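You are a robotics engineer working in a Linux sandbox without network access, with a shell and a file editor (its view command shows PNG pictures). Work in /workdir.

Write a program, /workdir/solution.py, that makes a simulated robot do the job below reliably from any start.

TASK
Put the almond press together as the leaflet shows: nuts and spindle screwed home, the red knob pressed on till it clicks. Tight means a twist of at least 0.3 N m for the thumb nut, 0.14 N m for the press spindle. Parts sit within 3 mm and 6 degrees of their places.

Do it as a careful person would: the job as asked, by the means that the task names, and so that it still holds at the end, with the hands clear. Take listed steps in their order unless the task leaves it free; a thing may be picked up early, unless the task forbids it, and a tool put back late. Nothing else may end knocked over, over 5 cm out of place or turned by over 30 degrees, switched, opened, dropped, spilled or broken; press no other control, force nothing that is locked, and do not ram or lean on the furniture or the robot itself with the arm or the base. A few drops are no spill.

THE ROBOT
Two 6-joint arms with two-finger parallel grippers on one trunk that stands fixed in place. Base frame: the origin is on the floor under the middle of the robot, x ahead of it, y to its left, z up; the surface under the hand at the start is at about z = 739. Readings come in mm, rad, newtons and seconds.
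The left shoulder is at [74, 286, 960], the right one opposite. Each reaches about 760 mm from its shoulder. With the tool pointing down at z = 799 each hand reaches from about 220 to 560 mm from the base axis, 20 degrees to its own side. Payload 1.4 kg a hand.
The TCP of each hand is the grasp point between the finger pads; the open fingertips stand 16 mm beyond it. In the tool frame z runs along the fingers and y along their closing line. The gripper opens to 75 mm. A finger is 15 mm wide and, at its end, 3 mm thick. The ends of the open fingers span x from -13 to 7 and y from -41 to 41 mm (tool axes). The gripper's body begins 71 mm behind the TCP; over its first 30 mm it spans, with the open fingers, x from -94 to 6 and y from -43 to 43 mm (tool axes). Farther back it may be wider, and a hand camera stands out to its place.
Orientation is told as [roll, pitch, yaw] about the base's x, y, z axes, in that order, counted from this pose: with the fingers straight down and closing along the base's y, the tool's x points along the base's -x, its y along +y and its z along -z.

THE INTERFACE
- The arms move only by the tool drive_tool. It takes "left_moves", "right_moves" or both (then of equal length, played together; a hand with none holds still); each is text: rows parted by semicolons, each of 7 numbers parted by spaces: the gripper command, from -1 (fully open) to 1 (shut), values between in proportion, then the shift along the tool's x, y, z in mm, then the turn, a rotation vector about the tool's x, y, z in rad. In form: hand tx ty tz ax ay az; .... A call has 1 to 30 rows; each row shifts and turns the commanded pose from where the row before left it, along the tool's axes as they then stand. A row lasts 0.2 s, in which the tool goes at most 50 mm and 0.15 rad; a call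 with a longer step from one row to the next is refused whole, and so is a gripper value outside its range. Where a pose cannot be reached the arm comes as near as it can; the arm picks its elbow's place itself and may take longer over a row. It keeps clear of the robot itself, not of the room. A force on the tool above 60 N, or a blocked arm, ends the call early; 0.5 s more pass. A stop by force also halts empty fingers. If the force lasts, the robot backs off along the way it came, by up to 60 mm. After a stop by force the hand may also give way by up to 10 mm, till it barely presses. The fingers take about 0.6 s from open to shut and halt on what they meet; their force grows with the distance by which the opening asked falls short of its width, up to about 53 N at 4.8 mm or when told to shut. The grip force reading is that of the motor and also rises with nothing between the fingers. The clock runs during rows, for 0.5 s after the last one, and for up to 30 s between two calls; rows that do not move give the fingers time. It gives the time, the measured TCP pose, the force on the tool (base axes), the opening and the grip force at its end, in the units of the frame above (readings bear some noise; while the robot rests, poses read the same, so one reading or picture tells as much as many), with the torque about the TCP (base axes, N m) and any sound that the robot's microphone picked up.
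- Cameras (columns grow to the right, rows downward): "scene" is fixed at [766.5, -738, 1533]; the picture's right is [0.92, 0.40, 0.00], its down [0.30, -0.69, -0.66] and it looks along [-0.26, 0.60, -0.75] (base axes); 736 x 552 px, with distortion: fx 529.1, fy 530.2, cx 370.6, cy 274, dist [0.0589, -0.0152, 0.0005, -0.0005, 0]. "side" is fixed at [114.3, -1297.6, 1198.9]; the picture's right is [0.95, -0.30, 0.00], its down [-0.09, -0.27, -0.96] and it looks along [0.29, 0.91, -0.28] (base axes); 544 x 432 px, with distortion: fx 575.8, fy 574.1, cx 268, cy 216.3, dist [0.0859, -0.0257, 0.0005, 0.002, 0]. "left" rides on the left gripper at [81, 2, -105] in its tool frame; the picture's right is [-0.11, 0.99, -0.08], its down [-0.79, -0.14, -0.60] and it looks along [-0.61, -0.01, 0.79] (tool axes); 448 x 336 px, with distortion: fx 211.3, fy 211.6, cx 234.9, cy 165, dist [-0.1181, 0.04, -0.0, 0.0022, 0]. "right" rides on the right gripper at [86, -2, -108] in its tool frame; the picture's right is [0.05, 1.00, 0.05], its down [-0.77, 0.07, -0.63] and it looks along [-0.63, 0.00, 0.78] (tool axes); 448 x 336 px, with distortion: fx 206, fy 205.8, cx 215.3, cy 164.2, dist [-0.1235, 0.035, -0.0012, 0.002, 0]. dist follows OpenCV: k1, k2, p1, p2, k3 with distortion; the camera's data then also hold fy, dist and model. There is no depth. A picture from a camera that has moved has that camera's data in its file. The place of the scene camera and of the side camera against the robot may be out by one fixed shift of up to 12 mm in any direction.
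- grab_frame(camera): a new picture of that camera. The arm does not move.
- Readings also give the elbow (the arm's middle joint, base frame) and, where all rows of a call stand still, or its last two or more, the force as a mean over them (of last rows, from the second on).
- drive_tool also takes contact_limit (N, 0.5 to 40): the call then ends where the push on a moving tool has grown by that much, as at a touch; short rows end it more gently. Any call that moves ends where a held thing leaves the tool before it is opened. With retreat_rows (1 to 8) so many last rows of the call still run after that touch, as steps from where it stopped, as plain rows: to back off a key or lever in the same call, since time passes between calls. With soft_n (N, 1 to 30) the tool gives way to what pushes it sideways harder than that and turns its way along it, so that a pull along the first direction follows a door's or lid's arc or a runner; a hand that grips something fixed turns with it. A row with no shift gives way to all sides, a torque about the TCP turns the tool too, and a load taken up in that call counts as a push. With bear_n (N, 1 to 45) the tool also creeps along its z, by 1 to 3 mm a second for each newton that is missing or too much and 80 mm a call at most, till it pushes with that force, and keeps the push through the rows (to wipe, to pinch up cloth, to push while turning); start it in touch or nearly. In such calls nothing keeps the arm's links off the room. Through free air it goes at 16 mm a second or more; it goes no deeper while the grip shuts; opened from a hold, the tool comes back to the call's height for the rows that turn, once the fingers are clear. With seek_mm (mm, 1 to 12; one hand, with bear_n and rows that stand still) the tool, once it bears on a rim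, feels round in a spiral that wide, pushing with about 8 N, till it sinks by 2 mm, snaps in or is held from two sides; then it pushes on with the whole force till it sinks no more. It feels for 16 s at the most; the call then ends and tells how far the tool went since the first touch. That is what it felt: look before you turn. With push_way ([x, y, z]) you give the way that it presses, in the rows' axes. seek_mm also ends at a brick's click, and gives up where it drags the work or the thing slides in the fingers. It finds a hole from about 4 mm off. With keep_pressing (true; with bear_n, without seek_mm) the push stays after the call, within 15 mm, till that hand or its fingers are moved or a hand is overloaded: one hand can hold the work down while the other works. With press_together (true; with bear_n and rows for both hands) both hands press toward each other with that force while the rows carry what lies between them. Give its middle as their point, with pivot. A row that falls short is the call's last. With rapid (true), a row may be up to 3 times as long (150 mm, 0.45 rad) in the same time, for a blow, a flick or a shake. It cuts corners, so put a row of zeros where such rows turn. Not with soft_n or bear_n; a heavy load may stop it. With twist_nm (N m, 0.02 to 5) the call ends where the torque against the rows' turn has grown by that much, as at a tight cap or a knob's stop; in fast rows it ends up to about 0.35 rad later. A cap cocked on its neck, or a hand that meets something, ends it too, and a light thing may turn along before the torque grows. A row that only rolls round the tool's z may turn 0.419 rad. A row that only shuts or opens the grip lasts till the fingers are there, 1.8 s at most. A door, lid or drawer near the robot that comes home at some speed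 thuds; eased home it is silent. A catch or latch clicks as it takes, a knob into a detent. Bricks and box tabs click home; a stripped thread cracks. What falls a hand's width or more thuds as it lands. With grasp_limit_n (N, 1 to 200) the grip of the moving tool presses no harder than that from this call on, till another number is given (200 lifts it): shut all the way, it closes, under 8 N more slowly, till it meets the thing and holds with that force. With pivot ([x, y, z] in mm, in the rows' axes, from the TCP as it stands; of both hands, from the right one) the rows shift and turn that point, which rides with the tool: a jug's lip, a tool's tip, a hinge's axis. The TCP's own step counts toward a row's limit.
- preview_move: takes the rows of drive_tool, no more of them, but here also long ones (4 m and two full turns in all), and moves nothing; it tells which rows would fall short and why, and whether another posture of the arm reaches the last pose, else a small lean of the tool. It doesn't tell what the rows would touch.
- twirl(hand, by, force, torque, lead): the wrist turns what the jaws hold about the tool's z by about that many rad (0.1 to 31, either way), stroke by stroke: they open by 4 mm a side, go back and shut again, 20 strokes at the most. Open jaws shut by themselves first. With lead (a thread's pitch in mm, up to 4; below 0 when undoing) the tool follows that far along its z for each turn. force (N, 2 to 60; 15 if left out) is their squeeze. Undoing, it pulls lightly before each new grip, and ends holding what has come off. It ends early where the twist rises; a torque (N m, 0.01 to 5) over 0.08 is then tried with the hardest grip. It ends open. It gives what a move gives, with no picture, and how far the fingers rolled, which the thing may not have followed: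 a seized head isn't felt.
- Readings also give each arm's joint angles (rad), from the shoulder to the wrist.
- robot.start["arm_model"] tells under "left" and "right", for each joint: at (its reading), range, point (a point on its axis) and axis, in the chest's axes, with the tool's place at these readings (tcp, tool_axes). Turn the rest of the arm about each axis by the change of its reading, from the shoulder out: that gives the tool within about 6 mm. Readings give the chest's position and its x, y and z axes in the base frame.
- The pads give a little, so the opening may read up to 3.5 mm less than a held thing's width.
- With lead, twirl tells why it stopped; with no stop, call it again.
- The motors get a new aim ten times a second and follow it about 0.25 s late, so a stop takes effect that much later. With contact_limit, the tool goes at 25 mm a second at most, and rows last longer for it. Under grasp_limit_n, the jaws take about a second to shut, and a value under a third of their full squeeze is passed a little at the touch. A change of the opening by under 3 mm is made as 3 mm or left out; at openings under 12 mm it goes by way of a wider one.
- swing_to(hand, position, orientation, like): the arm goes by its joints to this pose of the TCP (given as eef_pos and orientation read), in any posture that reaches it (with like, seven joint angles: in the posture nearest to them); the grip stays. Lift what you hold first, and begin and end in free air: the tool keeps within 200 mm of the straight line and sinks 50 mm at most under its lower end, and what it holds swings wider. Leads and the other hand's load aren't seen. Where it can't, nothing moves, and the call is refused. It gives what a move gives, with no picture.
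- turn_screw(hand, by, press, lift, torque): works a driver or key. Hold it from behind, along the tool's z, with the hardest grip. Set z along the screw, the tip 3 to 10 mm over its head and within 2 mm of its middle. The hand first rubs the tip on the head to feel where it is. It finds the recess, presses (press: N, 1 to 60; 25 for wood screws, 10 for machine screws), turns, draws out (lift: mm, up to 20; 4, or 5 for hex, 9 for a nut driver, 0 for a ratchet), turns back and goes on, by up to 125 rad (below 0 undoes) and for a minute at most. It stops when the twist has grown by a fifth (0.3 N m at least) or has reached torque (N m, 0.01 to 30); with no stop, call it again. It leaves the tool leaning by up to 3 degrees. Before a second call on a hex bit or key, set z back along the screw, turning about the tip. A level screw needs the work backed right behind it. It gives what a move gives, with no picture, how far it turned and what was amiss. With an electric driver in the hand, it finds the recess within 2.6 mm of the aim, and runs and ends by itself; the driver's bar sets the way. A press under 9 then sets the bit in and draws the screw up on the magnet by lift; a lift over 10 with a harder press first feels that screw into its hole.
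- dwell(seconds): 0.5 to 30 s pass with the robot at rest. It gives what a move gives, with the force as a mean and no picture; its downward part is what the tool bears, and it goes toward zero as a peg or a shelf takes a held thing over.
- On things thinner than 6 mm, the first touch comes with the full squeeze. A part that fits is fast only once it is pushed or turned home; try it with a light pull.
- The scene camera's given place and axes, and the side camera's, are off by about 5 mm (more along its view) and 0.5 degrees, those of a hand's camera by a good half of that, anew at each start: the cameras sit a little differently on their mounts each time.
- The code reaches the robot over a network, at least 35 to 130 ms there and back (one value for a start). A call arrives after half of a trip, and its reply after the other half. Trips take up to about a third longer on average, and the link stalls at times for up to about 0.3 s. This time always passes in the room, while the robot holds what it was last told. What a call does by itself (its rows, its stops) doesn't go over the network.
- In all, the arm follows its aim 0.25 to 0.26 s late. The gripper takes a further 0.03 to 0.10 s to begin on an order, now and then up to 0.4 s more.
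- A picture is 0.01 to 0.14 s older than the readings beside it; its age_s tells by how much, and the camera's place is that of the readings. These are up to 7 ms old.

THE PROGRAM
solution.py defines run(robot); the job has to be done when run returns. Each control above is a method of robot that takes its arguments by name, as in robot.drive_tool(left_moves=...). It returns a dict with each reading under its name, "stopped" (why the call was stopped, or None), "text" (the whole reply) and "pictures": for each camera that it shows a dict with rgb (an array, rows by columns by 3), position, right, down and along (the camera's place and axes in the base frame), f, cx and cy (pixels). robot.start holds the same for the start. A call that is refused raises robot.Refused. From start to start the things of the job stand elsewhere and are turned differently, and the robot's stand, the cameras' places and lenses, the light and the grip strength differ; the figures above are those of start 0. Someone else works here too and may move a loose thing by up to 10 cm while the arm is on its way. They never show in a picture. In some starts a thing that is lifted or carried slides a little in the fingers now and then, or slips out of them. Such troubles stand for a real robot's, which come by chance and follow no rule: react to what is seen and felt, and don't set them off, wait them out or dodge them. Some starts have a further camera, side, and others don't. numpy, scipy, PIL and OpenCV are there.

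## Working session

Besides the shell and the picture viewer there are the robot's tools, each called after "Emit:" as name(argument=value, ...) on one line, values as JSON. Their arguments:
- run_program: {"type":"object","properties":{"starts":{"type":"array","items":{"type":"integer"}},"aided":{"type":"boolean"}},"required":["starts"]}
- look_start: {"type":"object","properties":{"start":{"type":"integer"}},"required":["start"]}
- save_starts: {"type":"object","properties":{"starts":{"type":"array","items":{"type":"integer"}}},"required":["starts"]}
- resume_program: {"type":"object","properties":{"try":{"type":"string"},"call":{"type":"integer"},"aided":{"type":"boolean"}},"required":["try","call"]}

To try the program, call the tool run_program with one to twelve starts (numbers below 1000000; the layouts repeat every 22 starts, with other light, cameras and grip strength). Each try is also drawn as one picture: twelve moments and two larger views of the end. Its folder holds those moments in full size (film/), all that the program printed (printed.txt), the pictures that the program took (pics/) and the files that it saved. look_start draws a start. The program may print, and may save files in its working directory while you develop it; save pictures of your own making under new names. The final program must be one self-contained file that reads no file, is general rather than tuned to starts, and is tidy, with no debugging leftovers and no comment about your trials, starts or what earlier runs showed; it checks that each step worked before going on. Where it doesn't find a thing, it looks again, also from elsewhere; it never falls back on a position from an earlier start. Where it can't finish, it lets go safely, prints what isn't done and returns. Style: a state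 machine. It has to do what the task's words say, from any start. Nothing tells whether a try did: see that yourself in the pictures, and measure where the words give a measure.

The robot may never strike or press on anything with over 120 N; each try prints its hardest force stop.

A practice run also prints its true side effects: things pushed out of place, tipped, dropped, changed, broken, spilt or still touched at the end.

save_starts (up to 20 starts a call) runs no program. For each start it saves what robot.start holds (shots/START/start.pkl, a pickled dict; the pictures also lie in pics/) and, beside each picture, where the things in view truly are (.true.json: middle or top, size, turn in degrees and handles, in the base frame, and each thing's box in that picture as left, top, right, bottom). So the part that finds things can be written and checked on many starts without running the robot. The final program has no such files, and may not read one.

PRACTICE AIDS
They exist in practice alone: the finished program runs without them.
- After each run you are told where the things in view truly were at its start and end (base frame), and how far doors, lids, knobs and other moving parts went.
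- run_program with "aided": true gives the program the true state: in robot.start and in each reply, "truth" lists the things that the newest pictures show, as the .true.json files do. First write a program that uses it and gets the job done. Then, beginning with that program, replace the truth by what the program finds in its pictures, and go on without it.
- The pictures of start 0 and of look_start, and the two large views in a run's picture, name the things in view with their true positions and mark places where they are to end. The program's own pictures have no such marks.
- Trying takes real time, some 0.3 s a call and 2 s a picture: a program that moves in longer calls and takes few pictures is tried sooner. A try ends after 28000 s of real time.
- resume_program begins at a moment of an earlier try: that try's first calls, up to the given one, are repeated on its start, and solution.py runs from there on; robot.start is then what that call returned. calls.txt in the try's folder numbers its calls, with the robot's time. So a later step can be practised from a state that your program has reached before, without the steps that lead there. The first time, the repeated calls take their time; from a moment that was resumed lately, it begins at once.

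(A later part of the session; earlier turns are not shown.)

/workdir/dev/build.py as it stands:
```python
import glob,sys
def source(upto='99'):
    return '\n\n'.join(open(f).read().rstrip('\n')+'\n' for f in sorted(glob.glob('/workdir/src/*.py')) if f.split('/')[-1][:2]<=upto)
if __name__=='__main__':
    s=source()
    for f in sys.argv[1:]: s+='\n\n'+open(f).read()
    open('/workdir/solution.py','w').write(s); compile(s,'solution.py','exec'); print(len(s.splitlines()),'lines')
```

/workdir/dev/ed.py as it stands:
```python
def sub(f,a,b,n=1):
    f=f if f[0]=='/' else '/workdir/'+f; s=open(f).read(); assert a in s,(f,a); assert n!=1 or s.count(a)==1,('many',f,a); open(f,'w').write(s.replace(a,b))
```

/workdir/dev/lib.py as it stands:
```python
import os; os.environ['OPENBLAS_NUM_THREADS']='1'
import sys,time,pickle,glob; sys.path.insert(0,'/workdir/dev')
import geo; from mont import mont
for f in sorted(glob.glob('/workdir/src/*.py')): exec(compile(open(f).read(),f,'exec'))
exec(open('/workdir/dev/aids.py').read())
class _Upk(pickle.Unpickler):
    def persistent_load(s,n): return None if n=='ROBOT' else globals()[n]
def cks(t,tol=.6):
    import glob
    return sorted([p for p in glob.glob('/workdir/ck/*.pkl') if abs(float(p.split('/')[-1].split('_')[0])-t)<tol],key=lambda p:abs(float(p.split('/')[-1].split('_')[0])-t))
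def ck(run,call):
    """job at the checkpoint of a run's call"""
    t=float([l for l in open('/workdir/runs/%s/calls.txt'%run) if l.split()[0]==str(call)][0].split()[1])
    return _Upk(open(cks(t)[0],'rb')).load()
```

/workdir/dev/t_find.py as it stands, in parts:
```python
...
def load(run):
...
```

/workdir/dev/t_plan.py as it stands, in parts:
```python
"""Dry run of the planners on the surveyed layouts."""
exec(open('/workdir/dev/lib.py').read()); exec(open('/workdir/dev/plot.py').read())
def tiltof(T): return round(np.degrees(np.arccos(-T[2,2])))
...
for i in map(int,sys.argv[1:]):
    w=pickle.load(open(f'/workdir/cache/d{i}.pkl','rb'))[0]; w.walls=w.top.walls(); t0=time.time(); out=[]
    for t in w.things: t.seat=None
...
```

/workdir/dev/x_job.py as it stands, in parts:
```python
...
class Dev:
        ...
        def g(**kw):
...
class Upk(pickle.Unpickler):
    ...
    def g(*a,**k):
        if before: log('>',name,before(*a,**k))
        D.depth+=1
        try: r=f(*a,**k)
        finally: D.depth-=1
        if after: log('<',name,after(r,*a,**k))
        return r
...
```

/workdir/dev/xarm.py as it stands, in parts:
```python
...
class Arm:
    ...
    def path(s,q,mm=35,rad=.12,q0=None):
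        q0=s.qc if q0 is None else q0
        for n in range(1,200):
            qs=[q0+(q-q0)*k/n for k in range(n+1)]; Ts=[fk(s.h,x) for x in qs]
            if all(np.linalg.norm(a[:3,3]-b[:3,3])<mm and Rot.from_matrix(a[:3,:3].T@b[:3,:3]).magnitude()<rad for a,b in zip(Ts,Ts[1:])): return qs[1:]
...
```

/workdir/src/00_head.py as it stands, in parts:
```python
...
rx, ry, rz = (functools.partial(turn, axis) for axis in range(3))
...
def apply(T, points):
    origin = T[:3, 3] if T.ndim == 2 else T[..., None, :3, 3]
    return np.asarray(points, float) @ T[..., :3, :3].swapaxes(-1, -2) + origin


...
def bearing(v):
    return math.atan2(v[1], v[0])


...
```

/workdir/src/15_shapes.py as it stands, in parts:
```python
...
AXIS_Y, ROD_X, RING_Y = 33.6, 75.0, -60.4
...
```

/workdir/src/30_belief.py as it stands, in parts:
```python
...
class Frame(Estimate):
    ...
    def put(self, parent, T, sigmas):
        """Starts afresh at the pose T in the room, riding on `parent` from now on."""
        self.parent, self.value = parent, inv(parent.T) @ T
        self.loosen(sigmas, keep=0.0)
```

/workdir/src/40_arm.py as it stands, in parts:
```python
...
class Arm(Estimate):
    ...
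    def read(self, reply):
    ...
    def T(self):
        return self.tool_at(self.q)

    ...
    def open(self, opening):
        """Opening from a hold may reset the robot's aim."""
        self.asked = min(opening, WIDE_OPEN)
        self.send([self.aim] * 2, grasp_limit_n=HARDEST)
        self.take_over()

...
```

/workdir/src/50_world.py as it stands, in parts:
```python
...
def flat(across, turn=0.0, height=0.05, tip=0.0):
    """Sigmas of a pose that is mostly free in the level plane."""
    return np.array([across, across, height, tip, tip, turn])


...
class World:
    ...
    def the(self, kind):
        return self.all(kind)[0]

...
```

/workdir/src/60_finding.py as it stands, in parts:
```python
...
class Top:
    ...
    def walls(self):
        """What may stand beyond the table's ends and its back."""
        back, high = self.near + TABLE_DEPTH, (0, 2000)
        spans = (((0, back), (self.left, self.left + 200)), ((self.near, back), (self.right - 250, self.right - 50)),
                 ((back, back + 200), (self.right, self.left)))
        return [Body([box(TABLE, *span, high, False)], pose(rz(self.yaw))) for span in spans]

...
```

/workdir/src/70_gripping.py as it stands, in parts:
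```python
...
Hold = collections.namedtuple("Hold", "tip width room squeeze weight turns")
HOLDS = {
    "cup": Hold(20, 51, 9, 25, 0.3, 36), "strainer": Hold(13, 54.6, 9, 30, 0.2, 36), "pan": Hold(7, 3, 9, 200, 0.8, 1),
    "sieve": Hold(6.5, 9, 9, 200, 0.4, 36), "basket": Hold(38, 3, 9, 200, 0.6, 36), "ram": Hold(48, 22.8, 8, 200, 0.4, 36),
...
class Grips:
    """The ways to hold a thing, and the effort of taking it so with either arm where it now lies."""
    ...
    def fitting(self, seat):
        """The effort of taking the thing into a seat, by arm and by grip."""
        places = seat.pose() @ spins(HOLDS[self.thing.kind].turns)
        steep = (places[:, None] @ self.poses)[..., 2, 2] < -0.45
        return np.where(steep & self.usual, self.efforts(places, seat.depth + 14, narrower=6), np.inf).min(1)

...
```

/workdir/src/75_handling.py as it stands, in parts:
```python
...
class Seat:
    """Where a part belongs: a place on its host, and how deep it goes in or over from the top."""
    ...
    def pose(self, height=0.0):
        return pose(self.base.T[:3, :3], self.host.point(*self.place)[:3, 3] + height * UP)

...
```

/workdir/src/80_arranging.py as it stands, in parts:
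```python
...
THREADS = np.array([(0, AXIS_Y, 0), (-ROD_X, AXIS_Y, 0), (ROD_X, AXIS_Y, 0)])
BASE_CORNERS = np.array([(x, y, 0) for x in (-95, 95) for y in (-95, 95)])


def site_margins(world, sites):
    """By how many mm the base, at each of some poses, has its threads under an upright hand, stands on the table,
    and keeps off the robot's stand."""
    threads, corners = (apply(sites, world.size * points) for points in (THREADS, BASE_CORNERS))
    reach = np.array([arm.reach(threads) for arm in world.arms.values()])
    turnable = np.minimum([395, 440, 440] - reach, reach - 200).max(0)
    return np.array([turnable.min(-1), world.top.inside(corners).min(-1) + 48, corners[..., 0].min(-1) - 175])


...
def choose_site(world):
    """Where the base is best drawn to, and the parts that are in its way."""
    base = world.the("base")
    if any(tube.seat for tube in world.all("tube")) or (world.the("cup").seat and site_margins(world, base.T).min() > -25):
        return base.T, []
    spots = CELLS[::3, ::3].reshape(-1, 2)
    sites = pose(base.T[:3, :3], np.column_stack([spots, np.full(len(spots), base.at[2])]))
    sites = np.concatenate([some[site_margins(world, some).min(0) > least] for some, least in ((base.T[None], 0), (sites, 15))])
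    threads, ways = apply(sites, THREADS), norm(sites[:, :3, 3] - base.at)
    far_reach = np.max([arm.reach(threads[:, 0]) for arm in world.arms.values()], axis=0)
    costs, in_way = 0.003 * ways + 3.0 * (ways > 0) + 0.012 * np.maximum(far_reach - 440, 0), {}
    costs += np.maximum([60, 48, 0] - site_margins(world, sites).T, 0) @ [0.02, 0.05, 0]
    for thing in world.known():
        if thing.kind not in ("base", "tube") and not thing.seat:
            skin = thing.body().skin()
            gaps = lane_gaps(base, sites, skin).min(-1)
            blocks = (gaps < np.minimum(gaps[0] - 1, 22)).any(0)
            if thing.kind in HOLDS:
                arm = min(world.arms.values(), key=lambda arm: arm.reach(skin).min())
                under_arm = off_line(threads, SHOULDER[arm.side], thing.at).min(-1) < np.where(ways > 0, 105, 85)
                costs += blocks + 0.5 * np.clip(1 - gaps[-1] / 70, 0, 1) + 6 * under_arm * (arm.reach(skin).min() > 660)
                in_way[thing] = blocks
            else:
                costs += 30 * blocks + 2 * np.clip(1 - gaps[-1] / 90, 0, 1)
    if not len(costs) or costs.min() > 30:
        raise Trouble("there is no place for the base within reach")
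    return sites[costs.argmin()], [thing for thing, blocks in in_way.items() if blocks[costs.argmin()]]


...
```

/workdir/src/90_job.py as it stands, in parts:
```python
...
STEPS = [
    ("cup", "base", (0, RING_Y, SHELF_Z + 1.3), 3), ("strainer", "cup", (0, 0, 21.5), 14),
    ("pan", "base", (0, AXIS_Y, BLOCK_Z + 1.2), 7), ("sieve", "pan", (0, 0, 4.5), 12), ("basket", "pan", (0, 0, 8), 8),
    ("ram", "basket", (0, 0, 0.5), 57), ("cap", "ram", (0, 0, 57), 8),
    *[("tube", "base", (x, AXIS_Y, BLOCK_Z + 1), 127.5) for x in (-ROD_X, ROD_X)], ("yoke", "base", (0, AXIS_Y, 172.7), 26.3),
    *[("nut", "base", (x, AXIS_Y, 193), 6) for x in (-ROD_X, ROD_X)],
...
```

```bash
cd /workdir && echo "World.whim=0.0; Arm.adrift=False" >> dev/lib.py; (timeout 570 python3 dev/t_plan.py 0 1 2 3 4 5 6 7 8 9 > /tmp/p1.txt &  timeout 570 python3 dev/t_plan.py 10 11 12 13 14 15 16 17 18 19 > /tmp/p2.txt; wait); cat /tmp/p1.txt /tmp/p2.txt
```

```text
0 12s ~cup site [350. -95.] l34:3.2 l7:4.7 r34:3.8 r7:4.1 cup:r12/0.4 strainer:l0/0.8 pan:l50/2.4 sieve:l20/0.8 basket:l20/0.6 ram:l28/0.6 cap:r41/1.6 tube:r28/0.7 tube:r20/0.6 yoke:r10/0.4 nut:r28/0.7 nut:r10/0.4 spindle:>r35/4.8>r50/1.2 knob:r10/0.3
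1 4s site [ 440. -215.] l7:5.3 r34:3.1 r7:4.1 cup:r20/0.9 strainer:r41/1.3 pan:r12/1.1 sieve:l41/1.1 basket:r41/1.1 ram:r41/1.1 cap:r10/0.5 tube:r28/0.8 tube:r28/0.7 yoke:r0/0.7 nut:r10/0.6 nut:r10/0.9 spindle:r36/1.5 knob:r12/1.2
2 9s site [365. -95.] l34:4.0 l7:4.5 r34:3.5 r7:4.1 cup:r10/0.4 strainer:r10/0.5 pan:l50/2.4 sieve:r20/0.7 basket:l20/0.5 ram:l28/0.6 cap:r10/0.5 tube:r20/0.7 tube:r20/0.5 yoke:r0/0.9 nut:l41/1.4 nut:r20/0.5 spindle:>r35/4.7>r50/1.1 knob:r10/0.3
3 11s ~pan ~nut site [365. 145.] l34:3.2 l7:5.1 r7:4.5 cup:r12/1.1 strainer:l10/0.6 pan:l12/0.8 sieve:r28/1.1 basket:l28/0.8 ram:l10/0.5 cap:r28/1.1 tube:r55/1.8 tube:r28/0.7 yoke:R(r 18.6 t31 L106 587->489)r35/1.4 nut:l20/0.5 nut:r20/0.5 spindle:r50/1.0 knob:l10/0.3
4 13s ~sieve ~knob site [290.  85.] l34:3.5 l7:4.4 r34:4.1 r7:4.6 cup:NOFIT strainer:l10/0.8 pan:l20/1.7 sieve:l10/0.5 basket:l12/0.3 ram:l10/0.4 cap:r20/0.6 tube:l35/0.9 tube:r20/0.6 yoke:r20/0.5 nut:r28/0.7 nut:l20/0.8 spindle:>r55/6.3>r50/1.0 knob:l10/0.3
5 7s ~yoke ~nut site [ 350. -125.] l34:4.2 l7:4.8 r34:3.4 r7:4.1 cup:l28/0.8 strainer:r10/0.7 pan:r28/1.0 sieve:r41/2.3 basket:l28/0.5 ram:l20/0.4 cap:r10/0.6 tube:r20/0.6 tube:r20/0.6 yoke:r10/0.4 nut:r12/0.5 nut:l10/0.4 spindle:r50/1.6 knob:l28/0.5
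6 3s site [ 380. -140.] l7:4.6 r34:3.1 r7:4.2 cup:l12/1.3 strainer:r35/1.1 pan:r12/1.1 sieve:l28/1.0 basket:l28/0.5 ram:l35/0.8 cap:r10/0.6 tube:r28/0.8 tube:r28/0.7 yoke:r0/0.7 nut:r10/0.5 nut:r10/0.6 spindle:r60/2.8 knob:r35/0.9
7 16s ~pan ~nut site [ 365. -125.] l34:3.1 l7:4.9 r34:3.9 r7:4.2 cup:r12/0.5 strainer:l10/0.7 pan:r35/1.3 sieve:r25/2.3 basket:l35/0.9 ram:l35/0.9 cap:r10/0.5 tube:r28/0.8 tube:r28/0.7 yoke:r10/0.3 nut:r10/0.5 nut:l35/1.0 spindle:>r42/5.2>l50/1.0 knob:R(r 18.9 t42 L108 552->483)r35/0.9
8 9s ~pan ~spindle site [350. 160.] l34:3.1 l7:4.5 r7:5.5 cup:l10/0.4 strainer:l12/0.7 pan:l10/0.9 sieve:l10/0.5 basket:l10/0.3 ram:l10/0.4 cap:l28/0.7 tube:r35/0.9 tube:l35/0.9 yoke:r35/1.3 nut:l0/0.5 nut:l12/0.4 spindle:l36/1.5 knob:r35/0.8
9 13s ~basket site [365. 160.] l34:4.0 l7:4.1 r34:3.1 r7:4.7 cup:l41/1.8 strainer:r35/1.1 pan:l12/0.9 sieve:l10/0.7 basket:l10/0.3 ram:l10/0.4 cap:l0/0.7 tube:l35/1.1 tube:l35/1.1 yoke:>r12/0.3>l10/0.4 nut:l35/0.8 nut:l46/1.3 spindle:r50/1.4 knob:r41/1.1
10 12s ~cup site [350. 130.] l34:3.3 l7:4.4 r7:4.7 cup:l46/2.3 strainer:r10/0.9 pan:l20/1.3 sieve:l10/0.5 basket:l10/0.3 ram:l28/0.6 cap:r28/0.9 tube:r50/1.5 tube:r28/0.7 yoke:l20/1.1 nut:l10/0.4 nut:l10/0.6 spindle:>r22/0.6>r62/1.2 knob:r35/0.8
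11 11s ~cup site [ 365. -125.] l7:4.6 r34:3.2 r7:4.2 cup:l10/1.0 strainer:r35/1.8 pan:>l10/0.2>l12/1.2 sieve:r12/0.5 basket:l28/0.5 ram:r50/1.6 cap:r10/0.5 tube:r46/1.3 tube:r46/1.5 yoke:r10/0.8 nut:r10/0.7 nut:r0/0.8 spindle:r50/1.1 knob:r28/0.6
12 22s ~strainer ~pan site [350. 280.] l34:3.3 l7:4.2 r7:4.9 cup:l35/2.8 strainer:l10/0.6 pan:l12/1.1 sieve:l41/1.3 basket:l20/0.7 ram:l10/0.4 cap:>r10/0.3>l10/0.5 tube:l46/1.3 tube:r50/1.6 yoke:l35/1.5 nut:l10/0.5 nut:l10/0.4 spindle:R(r 20.9 t46 L88 543->507)>r48/5.4>l62/1.2 knob:l10/0.3
13 13s ~cup ~cap ~yoke ~nut site [335. 115.] l34:3.7 l7:4.2 r7:6.4 cup:r20/0.7 strainer:l25/1.2 pan:l12/1.2 sieve:r20/0.6 basket:l10/0.3 ram:l10/0.6 cap:l10/0.5 tube:r41/1.1 tube:l46/1.4 yoke:r35/1.2 nut:l0/0.5 nut:l10/0.5 spindle:l42/1.6 knob:l10/0.3
14 13s ~cup site [380. 205.] l34:3.1 l7:4.6 r7:5.1 cup:l20/0.9 strainer:l10/0.7 pan:l20/1.7 sieve:r46/1.6 basket:l10/0.4 ram:l35/0.8 cap:l10/0.5 tube:l55/2.2 tube:r41/1.1 yoke:r50/2.2 nut:>r10/0.3>l20/0.5 nut:r35/1.2 spindle:>l52/5.8>l50/1.4 knob:l20/0.4
15 19s ~cup ~pan ~nut ~nut site [365. 205.] l34:3.6 l7:4.2 r34:3.1 r7:5.2 cup:l12/0.7 strainer:l20/1.0 pan:>r12/0.2>r50/1.9 sieve:l20/0.6 basket:l12/0.3 ram:l28/0.6 cap:l12/0.7 tube:l28/0.8 tube:l41/1.2 yoke:R(r 20.6 t56 L96 661->557)R(r 17.0 t32 L106 557->448)l28/0.9 nut:l10/0.4 nut:l10/0.4 spindle:r56/1.5 knob:l28/0.5
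16 18s ~cup ~ram site [ 365. -140.] l7:4.8 r34:3.1 r7:4.5 cup:r10/1.3 strainer:>r34/5.5>r10/0.6 pan:r46/3.1 sieve:r10/0.5 basket:l28/0.5 ram:r28/0.6 cap:r20/0.7 tube:r20/0.8 tube:r20/0.6 yoke:r10/0.6 nut:r10/0.5 nut:r10/0.8 spindle:>r35/4.7>r50/1.2 knob:r41/1.3
17 21s ~cup ~pan ~nut site [365. 280.] l34:3.4 l7:4.2 r34:3.5 r7:5.9 cup:l20/0.9 strainer:l10/0.8 pan:l28/1.9 sieve:l35/1.1 basket:l10/0.3 ram:l28/0.6 cap:l10/0.7 tube:l41/1.1 tube:l50/1.6 yoke:R(l 20.1 t49 L106 646->528)l50/2.4 nut:l10/0.4 nut:l10/0.5 spindle:>r4/0.4>l56/1.2 knob:>r10/0.2>l10/0.3
18 8s ~strainer site [305. -50.] l34:3.3 l7:4.2 r34:3.6 r7:4.1 cup:l25/1.3 strainer:l10/0.7 pan:r35/1.3 sieve:l10/0.6 basket:r12/0.3 ram:l20/0.5 cap:r20/0.6 tube:r35/0.9 tube:r35/0.9 yoke:r10/0.6 nut:r10/0.4 nut:r10/0.4 spindle:r50/1.5 knob:r10/0.3
19 24s ~pan ~sieve ~ram site [365. 385.] l34:3.8 l7:4.2 r7:5.4 cup:l12/0.6 strainer:l41/1.6 pan:l20/1.2 sieve:l10/0.6 basket:l20/0.4 ram:l20/0.5 cap:l10/0.5 tube:l35/1.0 tube:l28/0.7 yoke:l10/0.3 nut:l20/0.5 nut:>r10/0.2>l10/0.4 spindle:R(l 19.5 t57 L102 596->515)>l52/6.0>l50/1.3 knob:l10/0.3
```

```bash
cd /workdir && cat > /tmp/a.py <<'EOF'
exec(open('/workdir/dev/lib.py').read())
w=pickle.load(open(f'/workdir/cache/d4.pkl','rb'))[0]; w.walls=w.top.walls()
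base=w.the('base'); print(np.degrees(bearing(base.T[:3,0])))
for t in w.things: t.found=t.kind in('base','cup'); t.seat=None
cup=w.the('cup'); g=Grips(w,cup); seat=Seat(w,*STEPS[0])
for y in (-280,-100,0,85,200):
  for yaw in (-90,-110,-130,-150,-180):
    out=[]
    for x in (220,240,260,280,300,320):
        R=rz(np.radians(yaw)); base.put(w.table,pose(R,np.array([x,y,w.level])-R@[0,RING_Y,0]),flat(1))
        f=g.fitting(seat); out.append('%4.1f/%d'%(f.min(),np.isfinite(f).sum()))
    print(y,yaw,' '.join(out))
for i in range(20):
    w=pickle.load(open(f'/workdir/cache/d{i}.pkl','rb'))[0]; print(i,round(np.degrees(bearing(w.the('base').T[:3,0]))),end='; ')
EOF
python3 /tmp/a.py
```

```text
-88.67602399466683
-280 -90  inf/0  inf/0  inf/0  inf/0  1.6/8  0.9/16
-280 -110  inf/0  inf/0  1.7/5  1.1/11  0.9/14  0.9/17
-280 -130  inf/0  1.9/2  0.8/10  0.7/15  0.6/18  0.6/17
-280 -150  inf/0  0.9/6  0.5/13  0.5/15  0.5/18  0.5/17
-280 -180  0.7/3  0.4/7  0.3/13  0.3/15  0.4/17  0.4/17
-100 -90  inf/0  inf/0  inf/0  1.2/1  0.9/16  0.7/22
-100 -110  inf/0  inf/0  1.7/6  0.9/11  0.7/16  0.6/22
-100 -130  inf/0  1.8/2  0.8/11  0.6/15  0.5/15  0.4/18
-100 -150  inf/0  0.8/6  0.4/16  0.3/16  0.3/16  0.4/17
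-100 -180  0.8/6  0.4/11  0.2/19  0.2/19  0.2/19  0.2/20
0 -90  inf/0  inf/0  inf/0  1.2/6  0.9/21  0.7/23
0 -110  inf/0  inf/0  1.8/5  0.9/11  0.6/16  0.5/21
0 -130  inf/0  1.8/2  0.8/12  0.5/16  0.4/16  0.4/16
0 -150  inf/0  0.8/6  0.4/17  0.3/17  0.3/18  0.3/18
0 -180  0.8/6  0.4/11  0.2/19  0.2/19  0.2/19  0.2/19
85 -90  inf/0  inf/0  inf/0  1.2/2  0.8/16  0.7/20
85 -110  inf/0  inf/0  1.9/4  0.9/8  0.7/13  0.5/17
85 -130  inf/0  2.2/1  0.9/11  0.5/15  0.4/15  0.4/16
85 -150  inf/0  1.1/7  0.5/17  0.3/17  0.3/17  0.3/18
85 -180  1.0/3  0.6/10  0.2/18  0.2/18  0.2/18  0.3/19
200 -90  inf/0  inf/0  inf/0  inf/0  1.3/8  1.0/17
200 -110  inf/0  inf/0  2.0/2  1.9/5  0.9/10  0.5/11
200 -130  inf/0  3.0/1  1.2/11  0.8/14  0.5/14  0.4/14
200 -150  inf/0  1.2/2  0.6/15  0.5/15  0.5/15  0.5/16
200 -180  0.8/2  0.6/3  0.3/15  0.4/15  0.5/15  0.5/15
0 -166; 1 79; 2 173; 3 -110; 4 -89; 5 64; 6 127; 7 -152; 8 90; 9 -24; 10 -100; 11 -83; 12 -89; 13 8; 14 -102; 15 -53; 16 -76; 17 -53; 18 -172; 19 -152; 
```

```bash
cd /workdir && cat > /tmp/e.py <<'EOF'
import sys; sys.path.insert(0,'/workdir/dev')
from ed import sub
sub('src/70_gripping.py','"cup": Hold(20, 51, 9, 25, 0.3, 36), "strainer": Hold(13, 54.6,','"cup": Hold(25, 51, 9, 25, 0.3, 36), "strainer": Hold(14, 54.6,')
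sub('src/80_arranging.py','''BASE_CORNERS = np.array([(x, y, 0) for x in (-95, 95) for y in (-95, 95)])
''','''BASE_CORNERS = np.array([(x, y, 0) for x in (-95, 95) for y in (-95, 95)])
ELBOW_ROOM = np.vstack([BASE_CORNERS, [(x, -168, 0) for x in (-15, 15)]])  # with the hand that brings the cup
''')
sub('src/80_arranging.py','''    threads, corners = (apply(sites, world.size * points) for points in (THREADS, BASE_CORNERS))''','''    threads, corners, room = (apply(sites, world.size * points) for points in (THREADS, BASE_CORNERS, ELBOW_ROOM))''')
sub('src/80_arranging.py','corners[..., 0].min(-1) - 175]','room[..., 0].min(-1) - 175]')
sub('src/80_arranging.py','np.maximum([60, 48, 0] - site_margins(world, sites).T, 0) @ [0.02, 0.05, 0]','np.maximum([60, 48, 35] - site_margins(world, sites).T, 0) @ [0.025, 0.05, 0.03]')
EOF
python3 /tmp/e.py; python3 /tmp/a.py | grep -e "-90 \|-110 "; export K=cup,strainer,pan,yoke; (timeout 570 python3 dev/t_plan.py 0 1 2 3 4 5 6 7 8 9 > /tmp/p1.txt &  timeout 570 python3 dev/t_plan.py 10 11 12 13 14 15 16 17 18 19 > /tmp/p2.txt; wait); cat /tmp/p1.txt /tmp/p2.txt | sed -E 's/ [a-z]+:( |$)/ /g; s/ [a-z]+:( |$)/ /g; s/ [a-z]+:( |$)/ /g'
```

```text
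-280 -90  2.0/1  2.0/1  2.0/1  2.0/1  1.6/11  0.5/17
-280 -110  2.0/1  2.0/1  1.7/6  1.1/12  0.9/16  0.5/17
-100 -90  2.2/1  1.7/1  1.7/3  1.1/3  0.8/20  0.5/23
-100 -110  2.2/1  2.1/1  1.7/8  0.9/14  0.7/16  0.5/22
0 -90  inf/0  inf/0  2.6/1  1.1/7  0.8/22  0.6/24
0 -110  2.0/2  2.1/2  1.8/7  0.9/14  0.6/16  0.5/22
85 -90  inf/0  2.2/2  1.8/3  1.1/4  0.8/18  0.6/23
85 -110  1.9/2  1.9/2  1.7/7  0.8/12  0.6/15  0.5/19
200 -90  2.1/1  2.1/1  2.0/1  2.0/1  1.3/10  0.6/20
200 -110  2.0/2  2.0/2  1.9/4  1.2/9  0.7/12  0.5/13
0 5s ~cup site [ 350. -110.] l34:3.2 l7:4.7 r34:3.8 r7:4.1 cup:r12/0.4 strainer:l0/0.8 pan:l50/2.4 yoke:r10/0.4 
1 1s site [ 440. -215.] l7:5.3 r34:3.1 r7:4.1 cup:r0/0.7 strainer:r41/1.3 pan:r12/1.1 yoke:r0/0.7 
2 2s site [ 365. -110.] l34:3.9 l7:4.5 r34:3.5 r7:4.1 cup:r10/0.4 strainer:r10/0.5 pan:l50/2.4 yoke:r0/0.8 
3 8s ~pan ~nut site [365. 145.] l34:3.2 l7:5.1 r7:4.5 cup:l28/1.1 strainer:l10/0.5 pan:l12/0.8 yoke:R(r 18.5 t25 L80 587->488)r35/1.4 
4 8s ~sieve ~basket site [365. 160.] l34:3.3 l7:4.4 r34:3.6 r7:4.6 cup:l0/1.7 strainer:l0/0.7 pan:l20/1.7 yoke:r41/1.8 
5 6s ~yoke ~nut site [ 350. -125.] l34:4.2 l7:4.8 r34:3.4 r7:4.1 cup:l28/0.7 strainer:r10/0.7 pan:r28/1.0 yoke:r10/0.3 
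6 1s site [ 380. -140.] l7:4.6 r34:3.1 r7:4.2 cup:l12/1.4 strainer:r35/1.1 pan:r12/1.1 yoke:r0/0.7 
7 7s ~pan ~nut site [ 365. -125.] l34:3.1 l7:4.9 r34:3.9 r7:4.2 cup:r12/0.5 strainer:l10/0.7 pan:r35/1.3 yoke:r10/0.3 
8 7s ~pan ~spindle site [350. 160.] l34:3.1 l7:4.5 r7:5.5 cup:l10/0.3 strainer:l12/0.7 pan:l10/0.9 yoke:r35/1.3 
9 12s ~basket site [365. 160.] l34:4.0 l7:4.1 r34:3.1 r7:4.7 cup:l41/1.8 strainer:r35/1.0 pan:l12/0.9 yoke:>r12/0.4>l10/0.4 
10 7s ~cup ~pan site [365. 175.] l34:3.1 l7:4.4 r7:4.7 cup:l10/0.9 strainer:l41/1.8 pan:l20/1.4 yoke:l20/0.9 
11 8s ~cup site [ 365. -140.] l7:4.6 r34:3.2 r7:4.2 cup:r10/0.6 strainer:r35/1.8 pan:>l10/0.2>l12/1.3 yoke:r10/0.8 
12 6s ~strainer ~pan site [380. 250.] l34:3.1 l7:4.2 r34:6.1 r7:4.8 cup:l28/1.5 strainer:l10/0.5 pan:l12/1.1 yoke:l35/1.5 
13 10s ~cup ~cap ~yoke ~nut site [335. 115.] l34:3.7 l7:4.2 r7:6.4 cup:r20/0.6 strainer:l25/1.3 pan:l12/1.2 yoke:r35/1.2 
14 5s ~cup site [380. 205.] l34:3.1 l7:4.6 r7:5.1 cup:l10/0.7 strainer:l10/0.7 pan:l20/1.7 yoke:r50/2.2 
15 20s ~cup ~pan ~nut ~nut site [365. 205.] l34:3.6 l7:4.2 r34:3.1 r7:5.2 cup:l12/0.7 strainer:l20/1.0 pan:>r12/0.4>r50/1.9 yoke:R(r 20.4 t45 L109 661->557)R(l 17.2 t38 L104 557->451)l35/0.9 
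16 11s ~cup ~ram site [ 365. -140.] l7:4.8 r34:3.1 r7:4.5 cup:r10/0.6 strainer:>r34/5.5>r10/0.6 pan:r46/3.1 yoke:r10/0.6 
17 12s ~cup ~pan ~nut site [365. 280.] l34:3.4 l7:4.2 r34:3.5 r7:5.9 cup:l10/0.8 strainer:l10/0.8 pan:l10/1.5 yoke:R(l 20.1 t49 L106 646->528)l50/2.4 
18 6s ~strainer site [305. -50.] l34:3.3 l7:4.2 r34:3.6 r7:4.1 cup:r12/1.2 strainer:l10/0.6 pan:r35/1.3 yoke:r10/0.6 
19 8s ~pan ~sieve ~ram site [365. 385.] l34:3.8 l7:4.2 r7:5.4 cup:l12/0.6 strainer:l41/1.6 pan:l20/1.2 yoke:l10/0.3 
```

```bash
cd /workdir && rm -f ck/*.pkl && touch ck/.keep && python3 dev/build.py dev/x_job.py && df -h /workdir | tail -1 && du -sh runs
```

```text
2628 lines
/dev/vda        252G  4.7G   77G   6% /
1.9G	runs
```

Emit:
run_program(starts=[126,117,114,115], aided=true)

```text
start 126: the program ran to its end; ended at 2004 s after 962 calls; force stops 0; side effects: none; picture: runs/028_start126/film.png
truly, at the start (base frame, mm): press base middle [533.0, -104.0, 843.0], turned -76.0 degrees; catch cup middle [339.0, -213.0, 762.0], turned -146.0 degrees; cup strainer middle [701.0, -493.0, 756.0], turned -57.0 degrees; drip pan middle [591.0, 132.0, 755.0], turned 168.0 degrees; sieve plate middle [429.0, -580.0, 754.0], turned 39.0 degrees; pulp basket middle [502.0, 282.0, 773.0], turned 153.0 degrees; press ram middle [340.0, -86.0, 776.0], turned -36.0 degrees; thrust cap middle [532.0, -548.0, 751.0], turned -59.0 degrees; press yoke middle [425.0, -329.0, 754.0], turned 144.0 degrees; spacer tube middle [548.0, -358.0, 799.0], turned 128.0 degrees; spacer tube middle [564.0, -417.0, 799.0], turned 51.0 degrees; press spindle middle [620.0, -274.0, 755.0], turned 47.0 degrees; press knob middle [301.0, 236.0, 752.0], turned -40.0 degrees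; thumb nut middle [487.0, -503.0, 752.0], turned 7.0 degrees; thumb nut middle [387.0, 19.0, 752.0], turned 125.0 degrees; spindle holder middle [564.0, -417.0, 758.0], turned -75.0 degrees
truly, at the end (base frame, mm): press base middle [370.0, -178.0, 843.0], turned -70.0 degrees; catch cup middle [313.0, -199.0, 783.0], turned -115.0 degrees; cup strainer middle [314.0, -200.0, 798.0], turned 21.0 degrees; drip pan middle [381.0, -172.0, 826.0], turned -68.0 degrees; sieve plate middle [399.0, -164.0, 829.0], turned 102.0 degrees; pulp basket middle [399.0, -164.0, 852.0], turned 111.0 degrees; press ram middle [397.0, -164.0, 856.0], turned -46.0 degrees; thrust cap middle [398.0, -164.0, 886.0], turned -9.0 degrees; press yoke middle [400.0, -166.0, 924.0], turned 110.0 degrees; spacer tube middle [427.0, -235.0, 865.0], turned 142.0 degrees; spacer tube middle [376.0, -97.0, 865.0], turned 85.0 degrees; press spindle middle [400.0, -166.0, 935.0], turned -114.0 degrees; press knob middle [400.0, -166.0, 972.0], turned -130.0 degrees; thumb nut middle [376.0, -97.0, 936.0], turned -172.0 degrees; thumb nut middle [427.0, -236.0, 936.0], turned -146.0 degrees; spindle holder middle [564.0, -417.0, 758.0], turned -75.0 degrees

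start 117: the program ran to its end; ended at 1795 s after 867 calls; force stops 0; side effects: none; picture: runs/028_start117/film.png
truly, at the start (base frame, mm): press base middle [422.0, -145.0, 843.0], turned -152.0 degrees; catch cup middle [316.0, 21.0, 758.0], turned 145.0 degrees; cup strainer middle [301.0, 95.0, 752.0], turned 62.0 degrees; drip pan middle [461.0, 81.0, 751.0], turned -180.0 degrees; sieve plate middle [235.0, 239.0, 750.0], turned -132.0 degrees; pulp basket middle [585.0, 23.0, 769.0], turned -44.0 degrees; press ram middle [426.0, 276.0, 773.0], turned -153.0 degrees; thrust cap middle [412.0, -545.0, 746.0], turned 127.0 degrees; press yoke middle [392.0, -416.0, 750.0], turned -154.0 degrees; spacer tube middle [596.0, -303.0, 797.0], turned -83.0 degrees; spacer tube middle [585.0, -367.0, 797.0], turned 131.0 degrees; press spindle middle [708.0, -236.0, 751.0], turned 52.0 degrees; press knob middle [763.0, -310.0, 747.0], turned 25.0 degrees; thumb nut middle [265.0, -177.0, 748.0], turned -162.0 degrees; thumb nut middle [303.0, -346.0, 748.0], turned -73.0 degrees; spindle holder middle [585.0, -367.0, 754.0], turned -100.0 degrees
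truly, at the end (base frame, mm): press base middle [440.0, -128.0, 843.0], turned -154.0 degrees; catch cup middle [414.0, -72.0, 780.0], turned 132.0 degrees; cup strainer middle [414.0, -73.0, 796.0], turned 68.0 degrees; drip pan middle [445.0, -142.0, 826.0], turned -155.0 degrees; sieve plate middle [454.0, -161.0, 828.0], turned 103.0 degrees; pulp basket middle [454.0, -160.0, 853.0], turned -49.0 degrees; press ram middle [454.0, -161.0, 857.0], turned 154.0 degrees; thrust cap middle [455.0, -161.0, 889.0], turned -176.0 degrees; press yoke middle [455.0, -160.0, 929.0], turned -154.0 degrees; spacer tube middle [386.0, -194.0, 866.0], turned -74.0 degrees; spacer tube middle [526.0, -126.0, 866.0], turned 138.0 degrees; press spindle middle [455.0, -160.0, 940.0], turned -131.0 degrees; press knob middle [455.0, -160.0, 978.0], turned 51.0 degrees; thumb nut middle [525.0, -126.0, 941.0], turned 5.0 degrees; thumb nut middle [386.0, -193.0, 941.0], turned 161.0 degrees; spindle holder middle [584.0, -366.0, 754.0], turned -100.0 degrees

start 114: the program ran to its end; ended at 1161 s after 556 calls; force stops 0; side effects: none; picture: runs/028_start114/film.png
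truly, at the start (base frame, mm): press base middle [508.0, 49.0, 836.0], turned -89.0 degrees; catch cup middle [565.0, 258.0, 756.0], turned 115.0 degrees; cup strainer middle [285.0, 363.0, 750.0], turned -156.0 degrees; drip pan middle [522.0, 390.0, 749.0], turned -87.0 degrees; sieve plate middle [332.0, 118.0, 747.0], turned 99.0 degrees; pulp basket middle [417.0, 273.0, 766.0], turned -117.0 degrees; press ram middle [433.0, 511.0, 770.0], turned 76.0 degrees; thrust cap middle [440.0, -295.0, 744.0], turned 170.0 degrees; press yoke middle [351.0, -349.0, 747.0], turned 155.0 degrees; spacer tube middle [445.0, -136.0, 792.0], turned 146.0 degrees; spacer tube middle [478.0, -188.0, 792.0], turned 117.0 degrees; press spindle middle [684.0, -138.0, 748.0], turned -73.0 degrees; press knob middle [262.0, -38.0, 745.0], turned -22.0 degrees; thumb nut middle [346.0, -242.0, 745.0], turned 110.0 degrees; thumb nut middle [396.0, -95.0, 745.0], turned -117.0 degrees; spindle holder middle [478.0, -188.0, 752.0], turned -58.0 degrees
truly, at the end (base frame, mm): press base middle [373.0, 158.0, 836.0], turned -106.0 degrees; catch cup middle [316.0, 175.0, 776.0], turned 99.0 degrees; cup strainer middle [316.0, 174.0, 792.0], turned 117.0 degrees; drip pan middle [386.0, 155.0, 820.0], turned -105.0 degrees; pulp basket middle [403.0, 150.0, 845.0], turned -86.0 degrees; press ram middle [402.0, 150.0, 849.0], turned 19.0 degrees; thrust cap middle [403.0, 150.0, 880.0], turned -146.0 degrees; press yoke middle [351.0, -349.0, 747.0], turned 155.0 degrees; spacer tube middle [386.0, 78.0, 858.0], turned 177.0 degrees; spacer tube middle [425.0, 221.0, 858.0], turned 175.0 degrees; press spindle middle [684.0, -138.0, 748.0], turned -73.0 degrees; press knob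 middle [262.0, -38.0, 745.0], turned -22.0 degrees; thumb nut middle [346.0, -242.0, 745.0], turned 110.0 degrees; thumb nut middle [396.0, -95.0, 745.0], turned -117.0 degrees; spindle holder middle [477.0, -188.0, 752.0], turned -58.0 degrees
Not fitted: yoke, nut, nut, spindle, knob. Last trouble: the yoke is not to be seen.

start 115: the program ran to its end; ended at 1810 s after 837 calls; force stops 0; side effects: none; picture: runs/028_start115/film.png
truly, at the start (base frame, mm): press base middle [502.0, -216.0, 833.0], turned 64.0 degrees; catch cup middle [441.0, 117.0, 753.0], turned 74.0 degrees; cup strainer middle [387.0, -603.0, 747.0], turned -143.0 degrees; drip pan middle [607.0, -15.0, 746.0], turned 62.0 degrees; sieve plate middle [703.0, -413.0, 745.0], turned -81.0 degrees; pulp basket middle [635.0, 140.0, 763.0], turned -16.0 degrees; press ram middle [543.0, 138.0, 767.0], turned 159.0 degrees; thrust cap middle [451.0, -591.0, 742.0], turned 0.0 degrees; press yoke middle [322.0, -302.0, 745.0], turned -94.0 degrees; spacer tube middle [443.0, -391.0, 789.0], turned 45.0 degrees; spacer tube middle [437.0, -452.0, 789.0], turned 133.0 degrees; press spindle middle [215.0, -464.0, 746.0], turned 157.0 degrees; press knob middle [492.0, 363.0, 743.0], turned 162.0 degrees; thumb nut middle [177.0, -568.0, 743.0], turned -132.0 degrees; thumb nut middle [376.0, -44.0, 743.0], turned -35.0 degrees; spindle holder middle [437.0, -452.0, 749.0], turned -95.0 degrees
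truly, at the end (base frame, mm): press base middle [354.0, -128.0, 833.0], turned 65.0 degrees; catch cup middle [408.0, -154.0, 774.0], turned 70.0 degrees; cup strainer middle [406.0, -153.0, 789.0], turned -127.0 degrees; drip pan middle [341.0, -122.0, 817.0], turned 62.0 degrees; sieve plate middle [323.0, -112.0, 819.0], turned 53.0 degrees; pulp basket middle [322.0, -112.0, 842.0], turned -55.0 degrees; press ram middle [321.0, -112.0, 846.0], turned 113.0 degrees; thrust cap middle [322.0, -112.0, 876.0], turned 106.0 degrees; press yoke middle [325.0, -114.0, 913.0], turned -115.0 degrees; spacer tube middle [356.0, -48.0, 854.0], turned 90.0 degrees; spacer tube middle [294.0, -180.0, 854.0], turned 161.0 degrees; press spindle middle [325.0, -114.0, 924.0], turned -80.0 degrees; press knob middle [325.0, -114.0, 960.0], turned 106.0 degrees; thumb nut middle [293.0, -180.0, 925.0], turned -158.0 degrees; thumb nut middle [356.0, -48.0, 925.0], turned 146.0 degrees; spindle holder middle [437.0, -452.0, 749.0], turned -95.0 degrees
```

```bash
cd /workdir; cat > dev/s.sh <<'EOF'
#!/bin/bash
# s.sh RUNPREFIX: summary of troubles, tighten values
for d in /workdir/runs/$1*; do echo "## $(basename $d)"; grep "TROUBLE\|> search\|< draw_in\|heard\|Traceback" $d/dev.log | sed -E 's/ +/ /g; s/> recover TROUBLE/!/; s/; the commanded.*//; s/stopped in row [0-9]+ \([a-z ]*\): //' | cut -c1-110 | awk '{k=$0; sub(/^ *[0-9]+ +[0-9]+/,"",k); if(k!=p) print $1 k; p=k}' | head -${2:-16} | tr '\n' '|'; echo; grep "< tighten" $d/dev.log | awk '{printf "T %s left %s; ",$5,$7}'; echo "pecks: $(awk '/== fit/{if(n)printf "%s:%d ",k,n; k=$5; n=0} /< dip/{n++} END{printf "%s:%d",k,n}' $d/dev.log)"; done
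EOF
chmod +x dev/s.sh; dev/s.sh 028; grep -h "stroke\|tighten" runs/028_start117/dev.log | awk '{print $(NF-2),$(NF-1),$NF}' | uniq -c | tr -d '[],' | sed 's/\.0//g; s/ \+/ /g' | tr '\n' ';'; echo;  grep -h "stroke\|tighten" runs/028_start126/dev.log | awk '{print $(NF-2),$(NF-1),$NF}' | uniq -c | tr -d '[],' | sed 's/\.0//g; s/ \+/ /g' | tr '\n' ';'
```

```text
## 028_start114

pecks: cup:1 strainer:1 pan:1 sieve:1 basket:1 ram:1 cap:1 tube:1 tube:2
## 028_start115
33 > search yoke|827 [drive_tool] heard: snap|
T 0.53 left -0.0; T 0.58 left 0.6; T 0.37 left -0.6; pecks: cup:1 strainer:1 pan:1 sieve:1 basket:1 ram:3 cap:1 tube:1 tube:1 yoke:1 nut:1 nut:1 spindle:1 knob:1
## 028_start117
178 > search sieve|810 > search knob|817 < draw_in want [ 677.5 -377.5]|857 [drive_tool] heard: snap|
T 0.50 left 0.0; T 0.58 left -0.0; T 0.51 left -0.5; pecks: cup:1 strainer:1 pan:2 sieve:1 basket:1 ram:1 cap:1 tube:1 tube:1 yoke:1 nut:4 nut:1 spindle:1 knob:1
## 028_start126
952 [drive_tool] heard: snap|
T 0.51 left 1.0; T 0.53 left 1.4; T 0.62 left 0.2; pecks: cup:1 strainer:1 pan:1 sieve:1 basket:1 ram:1 cap:1 tube:1 tube:1 yoke:1 nut:2 nut:1 spindle:1 knob:1
 1 379 -142 -150; 1 381 -142 -150; 1 384 -140 -151; 1 387 -140 -151; 1 391 -138 -151; 1 394 -137 -151; 1 399 -135 -151; 1 401 -135 -151; 1 407 -133 -151; 1 415 -129 -151; 1 430 -132 -154; 12 432 -131 -154; 1 433 -131 -155; 2 437 -130 -154; 1 439 -129 -154; 2 440 -129 -154; 1 440 -128 -154;
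 12 371 -178 -69; 14 370 -178 -69; 7 370 -178 -70;
```

```bash
cd /workdir && grep "weed" runs/028_start114/dev.log | cut -c1-100 | head -12; cat dev/t_find.py; grep -n "grasp\|== take\|== put_aside" runs/028_start126/dev.log | cut -c1-150 | sed -n 7,14p
```

```text
  30    58  < weed missing ['yoke', 'leaflet', 'holder', 'tube', 'tube', 'ram', 'cap', 'sieve', 'bas
  30    58  < weed missing ['yoke'] wrong ['nut']
  30    58  < weed missing ['yoke'] wrong ['nut']
  56   132  < weed missing ['yoke'] wrong ['nut']
  56   132  < weed missing ['yoke'] wrong ['nut']
  56   132  < weed missing ['yoke'] wrong ['nut']
  82   194  < weed missing ['yoke'] wrong ['nut']
  82   194  < weed missing ['yoke'] wrong ['nut']
  82   194  < weed missing ['yoke'] wrong ['nut']
 497  1017  < weed missing ['yoke'] wrong ['nut']
 497  1017  < weed missing ['yoke'] wrong ['nut']
 497  1017  < weed missing ['yoke'] wrong ['nut']
exec(open('/workdir/dev/lib.py').read())
RUNS=['008_start66']+[f'007_start{i}' for i in range(45,50)]+[f'008_start{i}' for i in range(72,79)]+[f'009_start{i}' for i in range(79,86)]
RUNS=dict(enumerate(RUNS)); RUNS.update({int(p.split('start')[1][:-8]):p.split('/')[-2] for p in sorted(glob.glob('/workdir/runs/*/log.pkl')) if p.split('/')[-2]>='024'})
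class Fake:
    Refused=ValueError
    def grab_frame(s,camera): return s.next
def load(run):
    L=pickle.load(open(f'/workdir/runs/{run}/log.pkl','rb')); R=Fake(); R.start=L[0][2]; w=World(R); V=[]; TH=list(geo.truth(int(run.split('start')[1])%22))
    for n,k,r in L[1:]:
        if any(t['name']=='press spindle' for t in r.get('truth',[])): TH=[t for t in TH if t['name']!='press spindle']
        TH+=[t for t in r.get('truth',[]) if t['name'] not in [x['name'] for x in TH]]
        if n=='grab_frame':
            if 'pictures' not in r: break
            R.next=r; V.append(View(w,k['camera']))
        else: w.read(r)
    return w,V,TH
_find=find
OUT=[]
def yawerr(t,T):
    if t.kind!='spindle': return 0
    return abs(wrap(bearing(T[:3,2])-np.radians([x for x in TH if x['name']=='press spindle'][0]['yaw'])))
def find(w,t,views,least):
    r=_find(w,t,views,least); G=sorted(t.guesses,key=lambda g:-g.merit); del t.guesses
    OUT.append((t.kind,least,len(views),r,[(norm(terr(t,TH,g.T)[:2]),getattr(g,'edge',0),g.patch,yawerr(t,g.T)) for g in G])); return r
if __name__=='__main__':
  for i in map(int,sys.argv[1:]):
    OUT=[]; t0=time.time(); w,V,TH=load(RUNS[i]); make_out(w,V)
    b=[t for t in TH if t['name']=='press base'][0]
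    E=np.array([terr(t,TH) for t in w.known() if t.kind!='leaflet'] or [[0,0,0]])
    print(i,f'{time.time()-t0:.0f}s ds {w.size-sum(b["size"])/584:.3f} z {w.level-b["foot_top_z"][0]:.1f} err',np.nanmedian(E,0)[:2].round(),np.nanstd(E,0)[:2].round(1),'leaf',terr(w.the('leaflet'),TH)[:2].round(),'%.2f %.2f'%(w.the('leaflet').scale.value[0],max([g[1] for o in OUT if o[0]=='leaflet' for g in o[4]]+[0])),'missing',[t.kind for t in w.things if not t.found],'wrong',[t.kind for t in w.known() if norm(terr(t,TH))>30+40*(t.kind=='leaflet')],'top %.0f %.0f %.0f'%(np.degrees(w.top.yaw),w.top.near,w.top.left),flush=True)
    w.robot=None
    for v in V: v.picture.slope_cache={}
    pickle.dump((w,V if i>30 else [],TH),open(f'/workdir/cache/d{i}.pkl','wb')); pickle.dump(OUT,open(f'/workdir/cache/o{i}.pkl','wb'))
35:  60   144 == take yoke (ck 59) cpu 26
39:  66   162 < grasp right miss [-0.2  1.1  0.2] open 30.3 tilt 10 q [-0.1  0.7  1.8  0.5  0.1  0.5] F [ 0.6 -0.1  4.3] M [-0.06, 0.12, 0.06]
40:  67   164 == put_aside yoke (ck 67) cpu 27
53:  82   195 < grasp right miss [-0.1 -0.4 -0.3] open 33.3 tilt 35 q [0.4 0.6 1.7 0.2 0.1 0.1] F [-7.7 -4.2 -0.4] M [0.04, -0.09, 0.02]
64:  97   215 == take cup (ck 96) cpu 29
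68: 102   228 < grasp right miss [-0.5 -0.5  1.7] open 49.6 tilt 10 q [-0.4  0.6  1.9  0.5  0.  -0. ] F [ 3.9 -1.3  4.7] M [-0.1, 0.15, 0.01]
91: 128   264 == take strainer (ck 124) cpu 35
95: 139   297 < grasp right miss [-5.1  2.4 -7.5] open 8.2 tilt 34 q [-0.4  1.3  0.8  0.4 -0.   1.6] F [-2.6  0.3 -0.2] M [-0.03, 0.01, 0.07]
```

```bash
cd /workdir && python3 - <<'EOF'
import cv2,glob,numpy as np
fs=sorted(glob.glob('runs/028_start114/ov00[0-3]*scene.jpg')); print(fs)
cv2.imwrite('v/a.png',cv2.resize(cv2.imread(fs[1]),None,fx=.7,fy=.7,interpolation=cv2.INTER_AREA))
EOF
```

```text
['runs/028_start114/ov0031_scene.jpg']Traceback (most recent call last):
  File "<stdin>", line 3, in <module>
IndexError: list index out of range
```

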